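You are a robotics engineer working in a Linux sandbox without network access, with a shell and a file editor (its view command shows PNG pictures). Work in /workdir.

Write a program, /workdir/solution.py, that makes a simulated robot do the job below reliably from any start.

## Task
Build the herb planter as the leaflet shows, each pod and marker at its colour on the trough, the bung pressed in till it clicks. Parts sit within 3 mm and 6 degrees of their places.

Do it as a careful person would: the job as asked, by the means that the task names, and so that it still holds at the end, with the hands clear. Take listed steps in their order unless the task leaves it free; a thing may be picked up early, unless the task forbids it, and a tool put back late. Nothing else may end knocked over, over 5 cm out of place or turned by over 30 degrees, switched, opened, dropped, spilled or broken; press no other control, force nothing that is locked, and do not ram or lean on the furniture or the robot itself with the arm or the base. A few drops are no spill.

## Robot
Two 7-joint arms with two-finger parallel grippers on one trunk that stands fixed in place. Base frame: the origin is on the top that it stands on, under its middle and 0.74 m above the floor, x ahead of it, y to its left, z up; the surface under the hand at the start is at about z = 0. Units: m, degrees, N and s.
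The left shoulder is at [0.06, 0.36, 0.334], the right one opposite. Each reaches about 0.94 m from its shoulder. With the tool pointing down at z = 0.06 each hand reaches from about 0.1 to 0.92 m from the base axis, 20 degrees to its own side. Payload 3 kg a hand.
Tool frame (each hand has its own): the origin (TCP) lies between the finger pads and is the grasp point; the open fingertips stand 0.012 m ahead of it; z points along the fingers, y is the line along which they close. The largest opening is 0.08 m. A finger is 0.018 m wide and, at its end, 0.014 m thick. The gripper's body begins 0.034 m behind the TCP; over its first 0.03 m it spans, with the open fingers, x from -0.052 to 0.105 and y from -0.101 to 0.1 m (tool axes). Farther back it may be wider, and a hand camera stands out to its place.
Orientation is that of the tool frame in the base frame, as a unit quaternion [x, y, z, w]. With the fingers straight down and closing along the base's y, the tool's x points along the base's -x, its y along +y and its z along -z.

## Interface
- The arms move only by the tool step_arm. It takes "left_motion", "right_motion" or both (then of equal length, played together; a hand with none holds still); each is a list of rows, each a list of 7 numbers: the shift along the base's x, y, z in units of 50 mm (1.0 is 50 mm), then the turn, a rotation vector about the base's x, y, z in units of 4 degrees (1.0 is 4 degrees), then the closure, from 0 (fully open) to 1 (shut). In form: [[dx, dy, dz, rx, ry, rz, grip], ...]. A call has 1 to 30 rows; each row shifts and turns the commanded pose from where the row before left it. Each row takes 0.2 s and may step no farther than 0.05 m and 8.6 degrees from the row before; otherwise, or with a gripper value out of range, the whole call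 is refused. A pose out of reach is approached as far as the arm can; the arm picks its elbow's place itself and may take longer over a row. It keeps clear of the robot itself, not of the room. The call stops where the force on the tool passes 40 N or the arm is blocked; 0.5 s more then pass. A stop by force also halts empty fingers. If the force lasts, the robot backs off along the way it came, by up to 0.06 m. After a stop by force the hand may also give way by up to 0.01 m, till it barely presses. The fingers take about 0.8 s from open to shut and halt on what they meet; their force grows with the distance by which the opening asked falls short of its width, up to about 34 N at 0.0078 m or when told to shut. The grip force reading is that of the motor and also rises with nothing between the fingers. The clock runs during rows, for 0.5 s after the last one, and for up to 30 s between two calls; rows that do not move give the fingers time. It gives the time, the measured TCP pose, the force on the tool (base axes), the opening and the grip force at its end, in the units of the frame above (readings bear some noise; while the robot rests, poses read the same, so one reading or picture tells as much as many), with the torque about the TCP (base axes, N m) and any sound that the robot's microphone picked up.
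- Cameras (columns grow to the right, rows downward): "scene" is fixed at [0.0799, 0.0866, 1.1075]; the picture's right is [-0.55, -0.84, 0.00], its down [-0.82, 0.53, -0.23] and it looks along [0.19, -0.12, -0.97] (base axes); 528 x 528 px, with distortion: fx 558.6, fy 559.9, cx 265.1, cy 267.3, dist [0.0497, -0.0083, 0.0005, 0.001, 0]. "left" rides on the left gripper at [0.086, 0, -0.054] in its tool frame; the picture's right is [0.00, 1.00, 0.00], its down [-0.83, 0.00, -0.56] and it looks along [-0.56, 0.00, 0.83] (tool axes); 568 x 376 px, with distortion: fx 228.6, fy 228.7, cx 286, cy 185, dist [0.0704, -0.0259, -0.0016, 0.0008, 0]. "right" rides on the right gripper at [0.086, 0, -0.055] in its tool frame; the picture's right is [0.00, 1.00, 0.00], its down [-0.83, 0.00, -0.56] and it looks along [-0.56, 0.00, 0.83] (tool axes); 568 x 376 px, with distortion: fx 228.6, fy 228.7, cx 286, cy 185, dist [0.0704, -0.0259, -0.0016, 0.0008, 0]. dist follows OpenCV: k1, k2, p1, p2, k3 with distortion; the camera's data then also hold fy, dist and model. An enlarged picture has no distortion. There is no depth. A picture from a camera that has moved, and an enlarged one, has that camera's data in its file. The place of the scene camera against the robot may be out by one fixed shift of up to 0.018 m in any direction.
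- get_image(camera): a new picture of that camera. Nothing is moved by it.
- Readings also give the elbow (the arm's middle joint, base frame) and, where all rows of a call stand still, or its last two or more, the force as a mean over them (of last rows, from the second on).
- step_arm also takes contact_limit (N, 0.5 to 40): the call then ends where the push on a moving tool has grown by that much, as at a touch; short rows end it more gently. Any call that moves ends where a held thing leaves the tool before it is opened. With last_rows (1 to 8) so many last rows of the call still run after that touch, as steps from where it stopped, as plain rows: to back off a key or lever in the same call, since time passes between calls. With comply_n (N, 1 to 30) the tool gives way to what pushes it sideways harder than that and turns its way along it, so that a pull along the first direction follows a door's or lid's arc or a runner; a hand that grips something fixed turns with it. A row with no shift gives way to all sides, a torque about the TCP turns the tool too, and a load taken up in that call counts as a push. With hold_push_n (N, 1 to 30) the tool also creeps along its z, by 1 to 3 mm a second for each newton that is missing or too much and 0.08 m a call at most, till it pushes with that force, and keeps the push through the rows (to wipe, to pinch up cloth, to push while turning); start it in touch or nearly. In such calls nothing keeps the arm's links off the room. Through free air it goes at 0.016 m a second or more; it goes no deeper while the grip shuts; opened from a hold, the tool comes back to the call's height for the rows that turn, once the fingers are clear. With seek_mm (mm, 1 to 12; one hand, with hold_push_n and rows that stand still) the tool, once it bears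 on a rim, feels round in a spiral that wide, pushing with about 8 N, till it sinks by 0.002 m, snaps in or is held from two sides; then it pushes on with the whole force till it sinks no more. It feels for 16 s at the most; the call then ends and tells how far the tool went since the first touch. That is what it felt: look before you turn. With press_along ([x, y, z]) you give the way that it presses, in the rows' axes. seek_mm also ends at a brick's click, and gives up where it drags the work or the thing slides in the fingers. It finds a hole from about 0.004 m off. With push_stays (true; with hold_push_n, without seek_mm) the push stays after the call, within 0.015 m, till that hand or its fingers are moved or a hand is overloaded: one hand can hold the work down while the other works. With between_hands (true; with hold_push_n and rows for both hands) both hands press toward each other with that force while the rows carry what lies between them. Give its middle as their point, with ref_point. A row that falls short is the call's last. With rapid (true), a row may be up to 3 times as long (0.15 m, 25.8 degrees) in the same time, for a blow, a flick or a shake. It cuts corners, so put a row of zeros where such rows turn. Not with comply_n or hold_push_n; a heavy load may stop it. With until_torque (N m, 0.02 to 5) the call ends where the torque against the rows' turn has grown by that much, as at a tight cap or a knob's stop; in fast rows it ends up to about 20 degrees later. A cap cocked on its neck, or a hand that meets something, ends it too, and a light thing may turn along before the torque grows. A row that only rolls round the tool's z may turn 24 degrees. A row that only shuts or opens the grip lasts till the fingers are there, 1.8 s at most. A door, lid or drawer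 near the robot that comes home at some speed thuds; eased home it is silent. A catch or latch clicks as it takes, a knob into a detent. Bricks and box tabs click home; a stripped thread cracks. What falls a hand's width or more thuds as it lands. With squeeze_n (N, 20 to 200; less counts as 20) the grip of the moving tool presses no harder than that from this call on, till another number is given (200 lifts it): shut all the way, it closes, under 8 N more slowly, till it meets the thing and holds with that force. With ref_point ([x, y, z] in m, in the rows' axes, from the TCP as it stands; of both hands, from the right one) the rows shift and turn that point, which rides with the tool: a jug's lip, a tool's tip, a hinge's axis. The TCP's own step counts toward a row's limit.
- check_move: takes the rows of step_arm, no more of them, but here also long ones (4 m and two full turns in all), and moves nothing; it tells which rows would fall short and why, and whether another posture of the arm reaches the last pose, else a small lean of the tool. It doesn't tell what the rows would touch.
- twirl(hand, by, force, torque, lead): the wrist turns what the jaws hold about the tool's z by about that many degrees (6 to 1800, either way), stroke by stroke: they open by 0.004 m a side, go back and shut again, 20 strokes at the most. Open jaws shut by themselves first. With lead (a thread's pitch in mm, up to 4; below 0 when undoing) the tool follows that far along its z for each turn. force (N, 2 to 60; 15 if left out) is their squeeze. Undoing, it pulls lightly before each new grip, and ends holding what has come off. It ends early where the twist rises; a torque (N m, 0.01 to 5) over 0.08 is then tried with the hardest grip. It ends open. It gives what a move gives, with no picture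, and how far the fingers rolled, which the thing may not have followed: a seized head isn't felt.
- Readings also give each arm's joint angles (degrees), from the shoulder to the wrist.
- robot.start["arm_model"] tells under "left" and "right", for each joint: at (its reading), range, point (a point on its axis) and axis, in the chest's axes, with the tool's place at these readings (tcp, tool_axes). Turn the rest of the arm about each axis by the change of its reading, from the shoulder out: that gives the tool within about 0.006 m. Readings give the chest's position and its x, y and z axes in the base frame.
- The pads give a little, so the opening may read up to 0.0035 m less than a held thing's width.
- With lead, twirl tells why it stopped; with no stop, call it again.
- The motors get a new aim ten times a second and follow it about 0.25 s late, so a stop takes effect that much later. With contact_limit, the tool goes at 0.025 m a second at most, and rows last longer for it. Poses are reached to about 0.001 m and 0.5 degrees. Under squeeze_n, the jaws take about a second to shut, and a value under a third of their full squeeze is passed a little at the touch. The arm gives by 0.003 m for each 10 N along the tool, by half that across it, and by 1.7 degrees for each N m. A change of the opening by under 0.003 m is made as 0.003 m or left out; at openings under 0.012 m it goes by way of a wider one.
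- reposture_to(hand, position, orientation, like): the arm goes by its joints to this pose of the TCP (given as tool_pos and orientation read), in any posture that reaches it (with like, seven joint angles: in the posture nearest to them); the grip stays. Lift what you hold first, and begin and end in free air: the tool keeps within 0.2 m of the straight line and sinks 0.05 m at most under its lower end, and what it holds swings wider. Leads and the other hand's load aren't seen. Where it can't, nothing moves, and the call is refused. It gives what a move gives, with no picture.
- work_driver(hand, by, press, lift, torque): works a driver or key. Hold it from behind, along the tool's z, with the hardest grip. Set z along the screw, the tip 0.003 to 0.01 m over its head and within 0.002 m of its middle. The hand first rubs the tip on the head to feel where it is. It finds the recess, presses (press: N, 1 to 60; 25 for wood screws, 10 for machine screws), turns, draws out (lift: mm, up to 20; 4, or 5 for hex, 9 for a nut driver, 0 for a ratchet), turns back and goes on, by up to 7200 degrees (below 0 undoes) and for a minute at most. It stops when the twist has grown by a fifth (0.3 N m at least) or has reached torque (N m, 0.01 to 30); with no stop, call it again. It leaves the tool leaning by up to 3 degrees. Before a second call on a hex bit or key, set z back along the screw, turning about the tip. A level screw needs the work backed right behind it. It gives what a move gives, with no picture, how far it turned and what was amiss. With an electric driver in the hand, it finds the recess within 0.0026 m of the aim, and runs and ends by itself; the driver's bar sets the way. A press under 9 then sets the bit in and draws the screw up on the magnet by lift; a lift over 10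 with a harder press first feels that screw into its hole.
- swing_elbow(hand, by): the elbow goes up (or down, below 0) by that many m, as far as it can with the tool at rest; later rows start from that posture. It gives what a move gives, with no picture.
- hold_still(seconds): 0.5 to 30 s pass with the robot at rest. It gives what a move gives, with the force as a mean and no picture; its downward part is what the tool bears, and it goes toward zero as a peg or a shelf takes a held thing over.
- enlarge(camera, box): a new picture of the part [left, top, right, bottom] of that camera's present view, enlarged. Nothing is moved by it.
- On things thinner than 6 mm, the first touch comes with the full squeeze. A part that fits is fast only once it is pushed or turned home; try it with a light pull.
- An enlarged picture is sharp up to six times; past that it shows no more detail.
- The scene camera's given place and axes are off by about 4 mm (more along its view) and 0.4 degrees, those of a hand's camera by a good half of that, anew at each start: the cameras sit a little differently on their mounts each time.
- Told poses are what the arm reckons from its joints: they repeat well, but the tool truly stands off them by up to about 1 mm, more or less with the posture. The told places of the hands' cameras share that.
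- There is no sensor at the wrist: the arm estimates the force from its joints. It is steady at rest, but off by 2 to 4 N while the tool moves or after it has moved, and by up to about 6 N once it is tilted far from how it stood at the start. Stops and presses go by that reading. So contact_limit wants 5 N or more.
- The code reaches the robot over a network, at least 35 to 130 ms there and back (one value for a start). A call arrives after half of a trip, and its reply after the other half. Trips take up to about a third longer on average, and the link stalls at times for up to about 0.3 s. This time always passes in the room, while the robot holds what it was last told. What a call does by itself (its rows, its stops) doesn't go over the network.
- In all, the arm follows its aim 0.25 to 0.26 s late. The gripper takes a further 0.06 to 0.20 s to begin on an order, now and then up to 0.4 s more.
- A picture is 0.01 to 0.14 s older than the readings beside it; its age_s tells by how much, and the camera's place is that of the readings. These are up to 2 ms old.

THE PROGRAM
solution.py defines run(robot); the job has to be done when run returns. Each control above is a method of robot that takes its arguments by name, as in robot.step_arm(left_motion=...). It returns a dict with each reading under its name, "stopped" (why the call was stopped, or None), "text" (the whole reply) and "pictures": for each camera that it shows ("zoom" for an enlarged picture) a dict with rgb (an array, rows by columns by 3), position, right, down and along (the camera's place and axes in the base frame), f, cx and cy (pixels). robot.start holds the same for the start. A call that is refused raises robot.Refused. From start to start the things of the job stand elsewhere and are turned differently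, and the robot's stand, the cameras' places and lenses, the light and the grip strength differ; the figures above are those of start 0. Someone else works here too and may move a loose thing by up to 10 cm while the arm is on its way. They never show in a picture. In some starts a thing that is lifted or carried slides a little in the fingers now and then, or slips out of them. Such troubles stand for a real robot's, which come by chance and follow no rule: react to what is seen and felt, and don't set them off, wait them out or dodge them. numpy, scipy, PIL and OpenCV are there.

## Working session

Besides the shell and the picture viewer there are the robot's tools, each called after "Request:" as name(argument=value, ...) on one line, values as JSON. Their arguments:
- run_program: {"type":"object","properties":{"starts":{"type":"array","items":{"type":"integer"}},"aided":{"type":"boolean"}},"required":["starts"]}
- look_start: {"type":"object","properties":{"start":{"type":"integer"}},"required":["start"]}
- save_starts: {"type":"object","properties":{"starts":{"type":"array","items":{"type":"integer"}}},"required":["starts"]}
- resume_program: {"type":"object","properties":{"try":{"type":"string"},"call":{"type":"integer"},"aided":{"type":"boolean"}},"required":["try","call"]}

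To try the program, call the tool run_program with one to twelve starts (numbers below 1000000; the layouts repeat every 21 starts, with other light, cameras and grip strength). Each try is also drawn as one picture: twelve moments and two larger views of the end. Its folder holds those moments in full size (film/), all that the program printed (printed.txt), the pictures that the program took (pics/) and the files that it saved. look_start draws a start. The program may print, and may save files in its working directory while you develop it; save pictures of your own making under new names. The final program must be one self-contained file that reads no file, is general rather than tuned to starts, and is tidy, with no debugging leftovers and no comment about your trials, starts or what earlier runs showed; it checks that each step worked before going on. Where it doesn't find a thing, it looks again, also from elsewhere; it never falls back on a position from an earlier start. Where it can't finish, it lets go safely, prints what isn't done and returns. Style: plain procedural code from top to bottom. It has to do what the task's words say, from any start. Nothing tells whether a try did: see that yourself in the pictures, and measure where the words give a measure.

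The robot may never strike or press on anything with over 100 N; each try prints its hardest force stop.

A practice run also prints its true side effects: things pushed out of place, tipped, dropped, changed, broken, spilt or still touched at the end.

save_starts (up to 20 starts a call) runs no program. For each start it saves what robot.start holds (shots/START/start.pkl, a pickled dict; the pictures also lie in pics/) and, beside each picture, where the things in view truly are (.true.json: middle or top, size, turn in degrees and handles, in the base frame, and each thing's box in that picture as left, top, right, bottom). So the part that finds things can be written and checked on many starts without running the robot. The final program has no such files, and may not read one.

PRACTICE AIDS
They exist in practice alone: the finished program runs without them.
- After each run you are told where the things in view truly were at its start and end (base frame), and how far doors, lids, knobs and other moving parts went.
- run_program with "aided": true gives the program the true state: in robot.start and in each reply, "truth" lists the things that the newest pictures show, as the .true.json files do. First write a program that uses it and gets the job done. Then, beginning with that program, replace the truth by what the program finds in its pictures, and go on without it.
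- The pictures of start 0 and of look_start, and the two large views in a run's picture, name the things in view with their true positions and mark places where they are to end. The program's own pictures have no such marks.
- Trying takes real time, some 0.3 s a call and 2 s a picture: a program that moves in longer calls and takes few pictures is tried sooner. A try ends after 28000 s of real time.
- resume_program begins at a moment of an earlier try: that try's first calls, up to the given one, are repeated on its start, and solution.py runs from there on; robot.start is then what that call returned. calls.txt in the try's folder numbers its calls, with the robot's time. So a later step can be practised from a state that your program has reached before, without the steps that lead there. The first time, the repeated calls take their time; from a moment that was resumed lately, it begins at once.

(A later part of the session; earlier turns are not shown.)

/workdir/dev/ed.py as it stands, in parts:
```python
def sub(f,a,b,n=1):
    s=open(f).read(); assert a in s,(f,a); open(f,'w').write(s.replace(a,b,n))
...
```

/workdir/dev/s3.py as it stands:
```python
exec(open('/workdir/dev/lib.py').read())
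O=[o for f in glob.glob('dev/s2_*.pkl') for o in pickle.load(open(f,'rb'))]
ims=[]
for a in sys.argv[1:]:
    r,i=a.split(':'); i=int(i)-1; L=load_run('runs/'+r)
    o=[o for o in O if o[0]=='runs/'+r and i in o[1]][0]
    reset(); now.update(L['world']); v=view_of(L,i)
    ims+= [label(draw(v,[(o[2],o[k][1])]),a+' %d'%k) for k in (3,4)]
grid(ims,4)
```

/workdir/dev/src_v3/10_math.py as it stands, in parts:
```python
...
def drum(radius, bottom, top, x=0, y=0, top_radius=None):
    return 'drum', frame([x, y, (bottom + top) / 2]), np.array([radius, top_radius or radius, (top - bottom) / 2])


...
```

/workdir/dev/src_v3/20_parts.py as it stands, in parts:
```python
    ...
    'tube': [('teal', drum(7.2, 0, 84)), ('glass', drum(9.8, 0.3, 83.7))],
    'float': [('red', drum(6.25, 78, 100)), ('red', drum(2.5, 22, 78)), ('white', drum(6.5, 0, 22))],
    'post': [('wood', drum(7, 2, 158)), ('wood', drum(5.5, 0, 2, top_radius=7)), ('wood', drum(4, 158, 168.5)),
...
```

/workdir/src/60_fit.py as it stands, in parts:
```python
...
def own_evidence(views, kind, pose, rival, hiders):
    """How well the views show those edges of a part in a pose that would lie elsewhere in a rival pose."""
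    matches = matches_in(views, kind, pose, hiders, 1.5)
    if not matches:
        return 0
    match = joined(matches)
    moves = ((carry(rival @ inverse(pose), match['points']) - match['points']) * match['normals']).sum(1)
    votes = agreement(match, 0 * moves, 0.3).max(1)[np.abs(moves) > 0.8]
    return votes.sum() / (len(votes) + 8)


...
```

```bash
cd /workdir && export OMP_NUM_THREADS=1 OPENBLAS_NUM_THREADS=1 && cat > dev/e1.py <<'E'
exec(open('dev/ed.py').read())
sub('src/20_parts.py',"""[('red', drum(6.25, 78, 100)), ('red', drum(2.5, 22, 78)), ('white', drum(6.5, 0, 22))],""","""[('red', drum(6.3, 80.2, 100)), ('red', drum(4.1, 78, 80.2, top_radius=6.3)), ('red', drum(2.4, 22, 78)),
              ('white', drum(6.7, 1, 22)), ('white', drum(5.7, 0, 1, top_radius=6.7))],""")
sub('src/60_fit.py','np.abs(moves) > 0.8','np.abs(moves) > 1.6')
E
python3 dev/e1.py; (python3 dev/s2.py runs/030_start1[035] runs/030_start2 runs/029_start1* runs/029_start3 > dev/o1.txt 2>&1 &  python3 dev/s2.py runs/030_start1[689] runs/030_start20 runs/030_start7 runs/029_start[68] > dev/o2.txt 2>&1; wait); cat dev/o1.txt dev/o2.txt
```

```text
030_start13 [149, 150] post 0.59 0.63 n119 | 0.18 0.27  [-1.4 -0.   3.9] [-0.2 -0.   3.9]
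030_start15 [166, 167] tube 0.42 0.60 n146 | 0.25 0.44 SLID [15.1  1.2  9.8] [-1.7 -0.6 13.8]
030_start15 [168, 169] tube 0.59 0.68 n142 | 0.32 0.42  [ 7.  -0.8 -3.6] [-1.7  0.3 -0.1]
030_start15 [170, 171] tube 0.62 0.73 n146 | 0.30 0.43  [ 7.5 -0.6 -4.2] [-3.7  0.2  0.8]
029_start12 [125] bung 0.27 0.40 n68 | 0.02 0.26 SLID [0.1 0.4 1.9] [-1.7  1.2 -0.9]
029_start3 [122, 123] bung 0.19 0.44 n107 | 0.17 0.38 SLID [-4.4 -0.   2.7] [ 4.7  0.3 -2.6]
87.254968082 289
030_start16 [86, 87] dome 0.38 0.61 n128 | 0.10 0.18  [-4.3  0.6 -7.7] [ 5.7 -0.2 -2.1]
030_start16 [90, 91] dome 0.25 0.46 n134 | 0.13 0.58 SLID [-1.1 -0.1  3.4] [-1.3  0.   3.3]
030_start19 [19, 20] plate 0.12 0.69 n177 | 0.10 0.68 SLID [ 0.9 -0.7  5.3] [ 1.1 -0.5  5.3]
030_start19 [68, 69] dome 0.35 0.42 n110 | 0.19 0.29  [-4.5  0.6  0.1] [0.3 0.1 0.3]
030_start19 [83, 84] dome 0.39 0.44 n135 | 0.10 0.22  [-2.  -1.  -1.6] [ 1.9  0.5 -0.9]
030_start19 [128, 129] tube 0.54 0.64 n160 | 0.26 0.42 SLID [-1.4  0.1 11.1] [-2.6  0.1 10.9]
030_start19 [145, 146] tube 0.35 0.47 n133 | 0.29 0.39  [17.8 -1.1 -6.6] [ 3.2  0.5 -6.8]
030_start20 [113, 114] yellow marker 0.24 0.79 n106 | 0.01 0.66 SLID [ 7.4 -1.1  0.7] [ 1.8  0.2 -1.2]
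030_start7 [56] basket 0.28 0.84 n36 | 0.08 0.61 SLID [-8.1  0.8  3.9] [-8.4 -0.3  3.5]
029_start6 [98, 99] dome 0.42 0.39 n129 | 0.25 0.39  [-2.5 -3.1  6.3] [-7.2 -0.7  5.3]
029_start8 [122, 123] bung 0.22 0.26 n94 | 0.12 0.21  [ 6.6  0.4 -8. ] [ 6.8 -0.2 -5.1]
029_start8 [124, 125] bung 0.19 0.33 n188 | 0.19 0.32  [-10.1   0.1  17.3] [-1.7  0.2  0.6]
82.937524068 269
```

```bash
cd /workdir && export OMP_NUM_THREADS=1 OPENBLAS_NUM_THREADS=1 && python3 dev/s3.py 030_start16:84 030_start16:86 030_start16:90 030_start13:149 030_start15:168 029_start6:98; grep -n "" runs/030_start16/debug.txt | awk -F'[][]' '{split($2,a," "); if(a[2]>=82 && a[2]<=97) print}' | cut -c1-170
```

```text
113:[ 439  82]    refit 0.55 (was 0.55) [ 0.29 -0.05  0.19] tilt 0.1 free 0.55/0.7
114:[ 444  83]    refit 0.55 (was 0.55) [ 0.04 -0.23 -0.42] tilt 0.0 free 0.54/0.9
115:[ 452  83]    held 15.1 [ 0.18  0.05 -0.15  0.04  0.09 -0.2 ]
116:[ 456  85]    in hand 0.51 bottom [-1.17  0.48  4.25] top [-1.31  0.43  4.2 ] turn [-0.05  0.16 -0.  ]
117:[ 456  85]    trough 0.84 [-0.46  0.26 -0.24  0.05]
118:[ 459  87]    in hand 0.56 bottom [-4.78  0.05 -6.71] top [ 4.81  0.05 -1.59] turn [ -0.06 -11.77   0.11]
119:[ 459  87]    trough 0.84 [ 0.06 -0.01 -0.1  -0.  ]
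121:[ 463  89]    in hand 0.57 bottom [-0.26 -0.03 -0.4 ] top [ 0.28 -0.   -0.03] turn [ 0.02 -0.71  0.02]
122:[ 463  89]    trough 0.78 [-0.01  0.29  0.2   0.03]
123:[ 466  91]    in hand 0.55 bottom [ 0.18 -0.09 -0.09] top [ 0.1   0.05 -0.14] turn [0.12 0.1  0.09]
124:[ 466  91]    trough 0.70 [ 0.02 -0.1  -0.03  0.  ]
125:[ 467  93]    in hand 0.58 bottom [-0.19 -0.1  -0.35] top [ 0.21 -0.03 -0.07] turn [ 0.07 -0.52  0.04]
126:[ 467  93]    trough 0.73 [-0.07  0.04  0.21  0.01]
127:[ 471  93]      stopped: stopped in row 11 (right hand): touch 
128:[ 471  93]    sink left 19.1 F [0.6 1.2 0.3] off [-0.07  0.2 ] at [ 65.68   7.89 100.13] open 14.8
129:[ 472  93]    push moved [  0.6   0.  -12.2] F [-0.1  1.4 -0.1]
130:[ 474  93]      stopped: stopped in row 6 (right hand): touch 
131:[ 474  93]    sink left 5.4 F [ 0.2  0.9 -0.6] off [-0.7 -0.1] at [65.93  7.67 86.45] open 14.8
132:[ 491  93]      stopped: None {'the right tool went since the first touch': [-0.0015, -0.0018, -0.0032]}
133:[ 491  93]    push moved [-1.6 -1.8 -3.7] F [3.4 1.  5.1]
134:[ 492  93]      stopped: stopped in row 3 (right hand): touch 
135:[ 492  93]    sink left 2.0 F [2.8 1.3 0.2] off [-0.8  0. ] at [67.87  5.52 83.03] open 14.8
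136:[ 496  94]    trough 0.73 [ 0.07  0.27 -0.15 -0.01]
137:[ 496  94]    confirm 0.74 [-1.32 -1.82  0.8  -0.18  0.14  0.  ] 
138:[ 496  94] == green marker: right cost 14 lean 8 yaw 176 at [316. 148.  11.   0. -94.]  (1s)
139:[ 503  95]    refit 0.59 (was 0.68) [ 0.    1.27 -0.48] tilt 0.1 free 0.59/0.8
140:[ 507  96]    refit 0.65 (was 0.68) [-0.21  0.05  0.6 ] tilt 0.1 free 0.65/0.4
141:[ 514  96]    held 33.9 [-0.14  0.02  0.03 -0.14  0.21  0.15]
```

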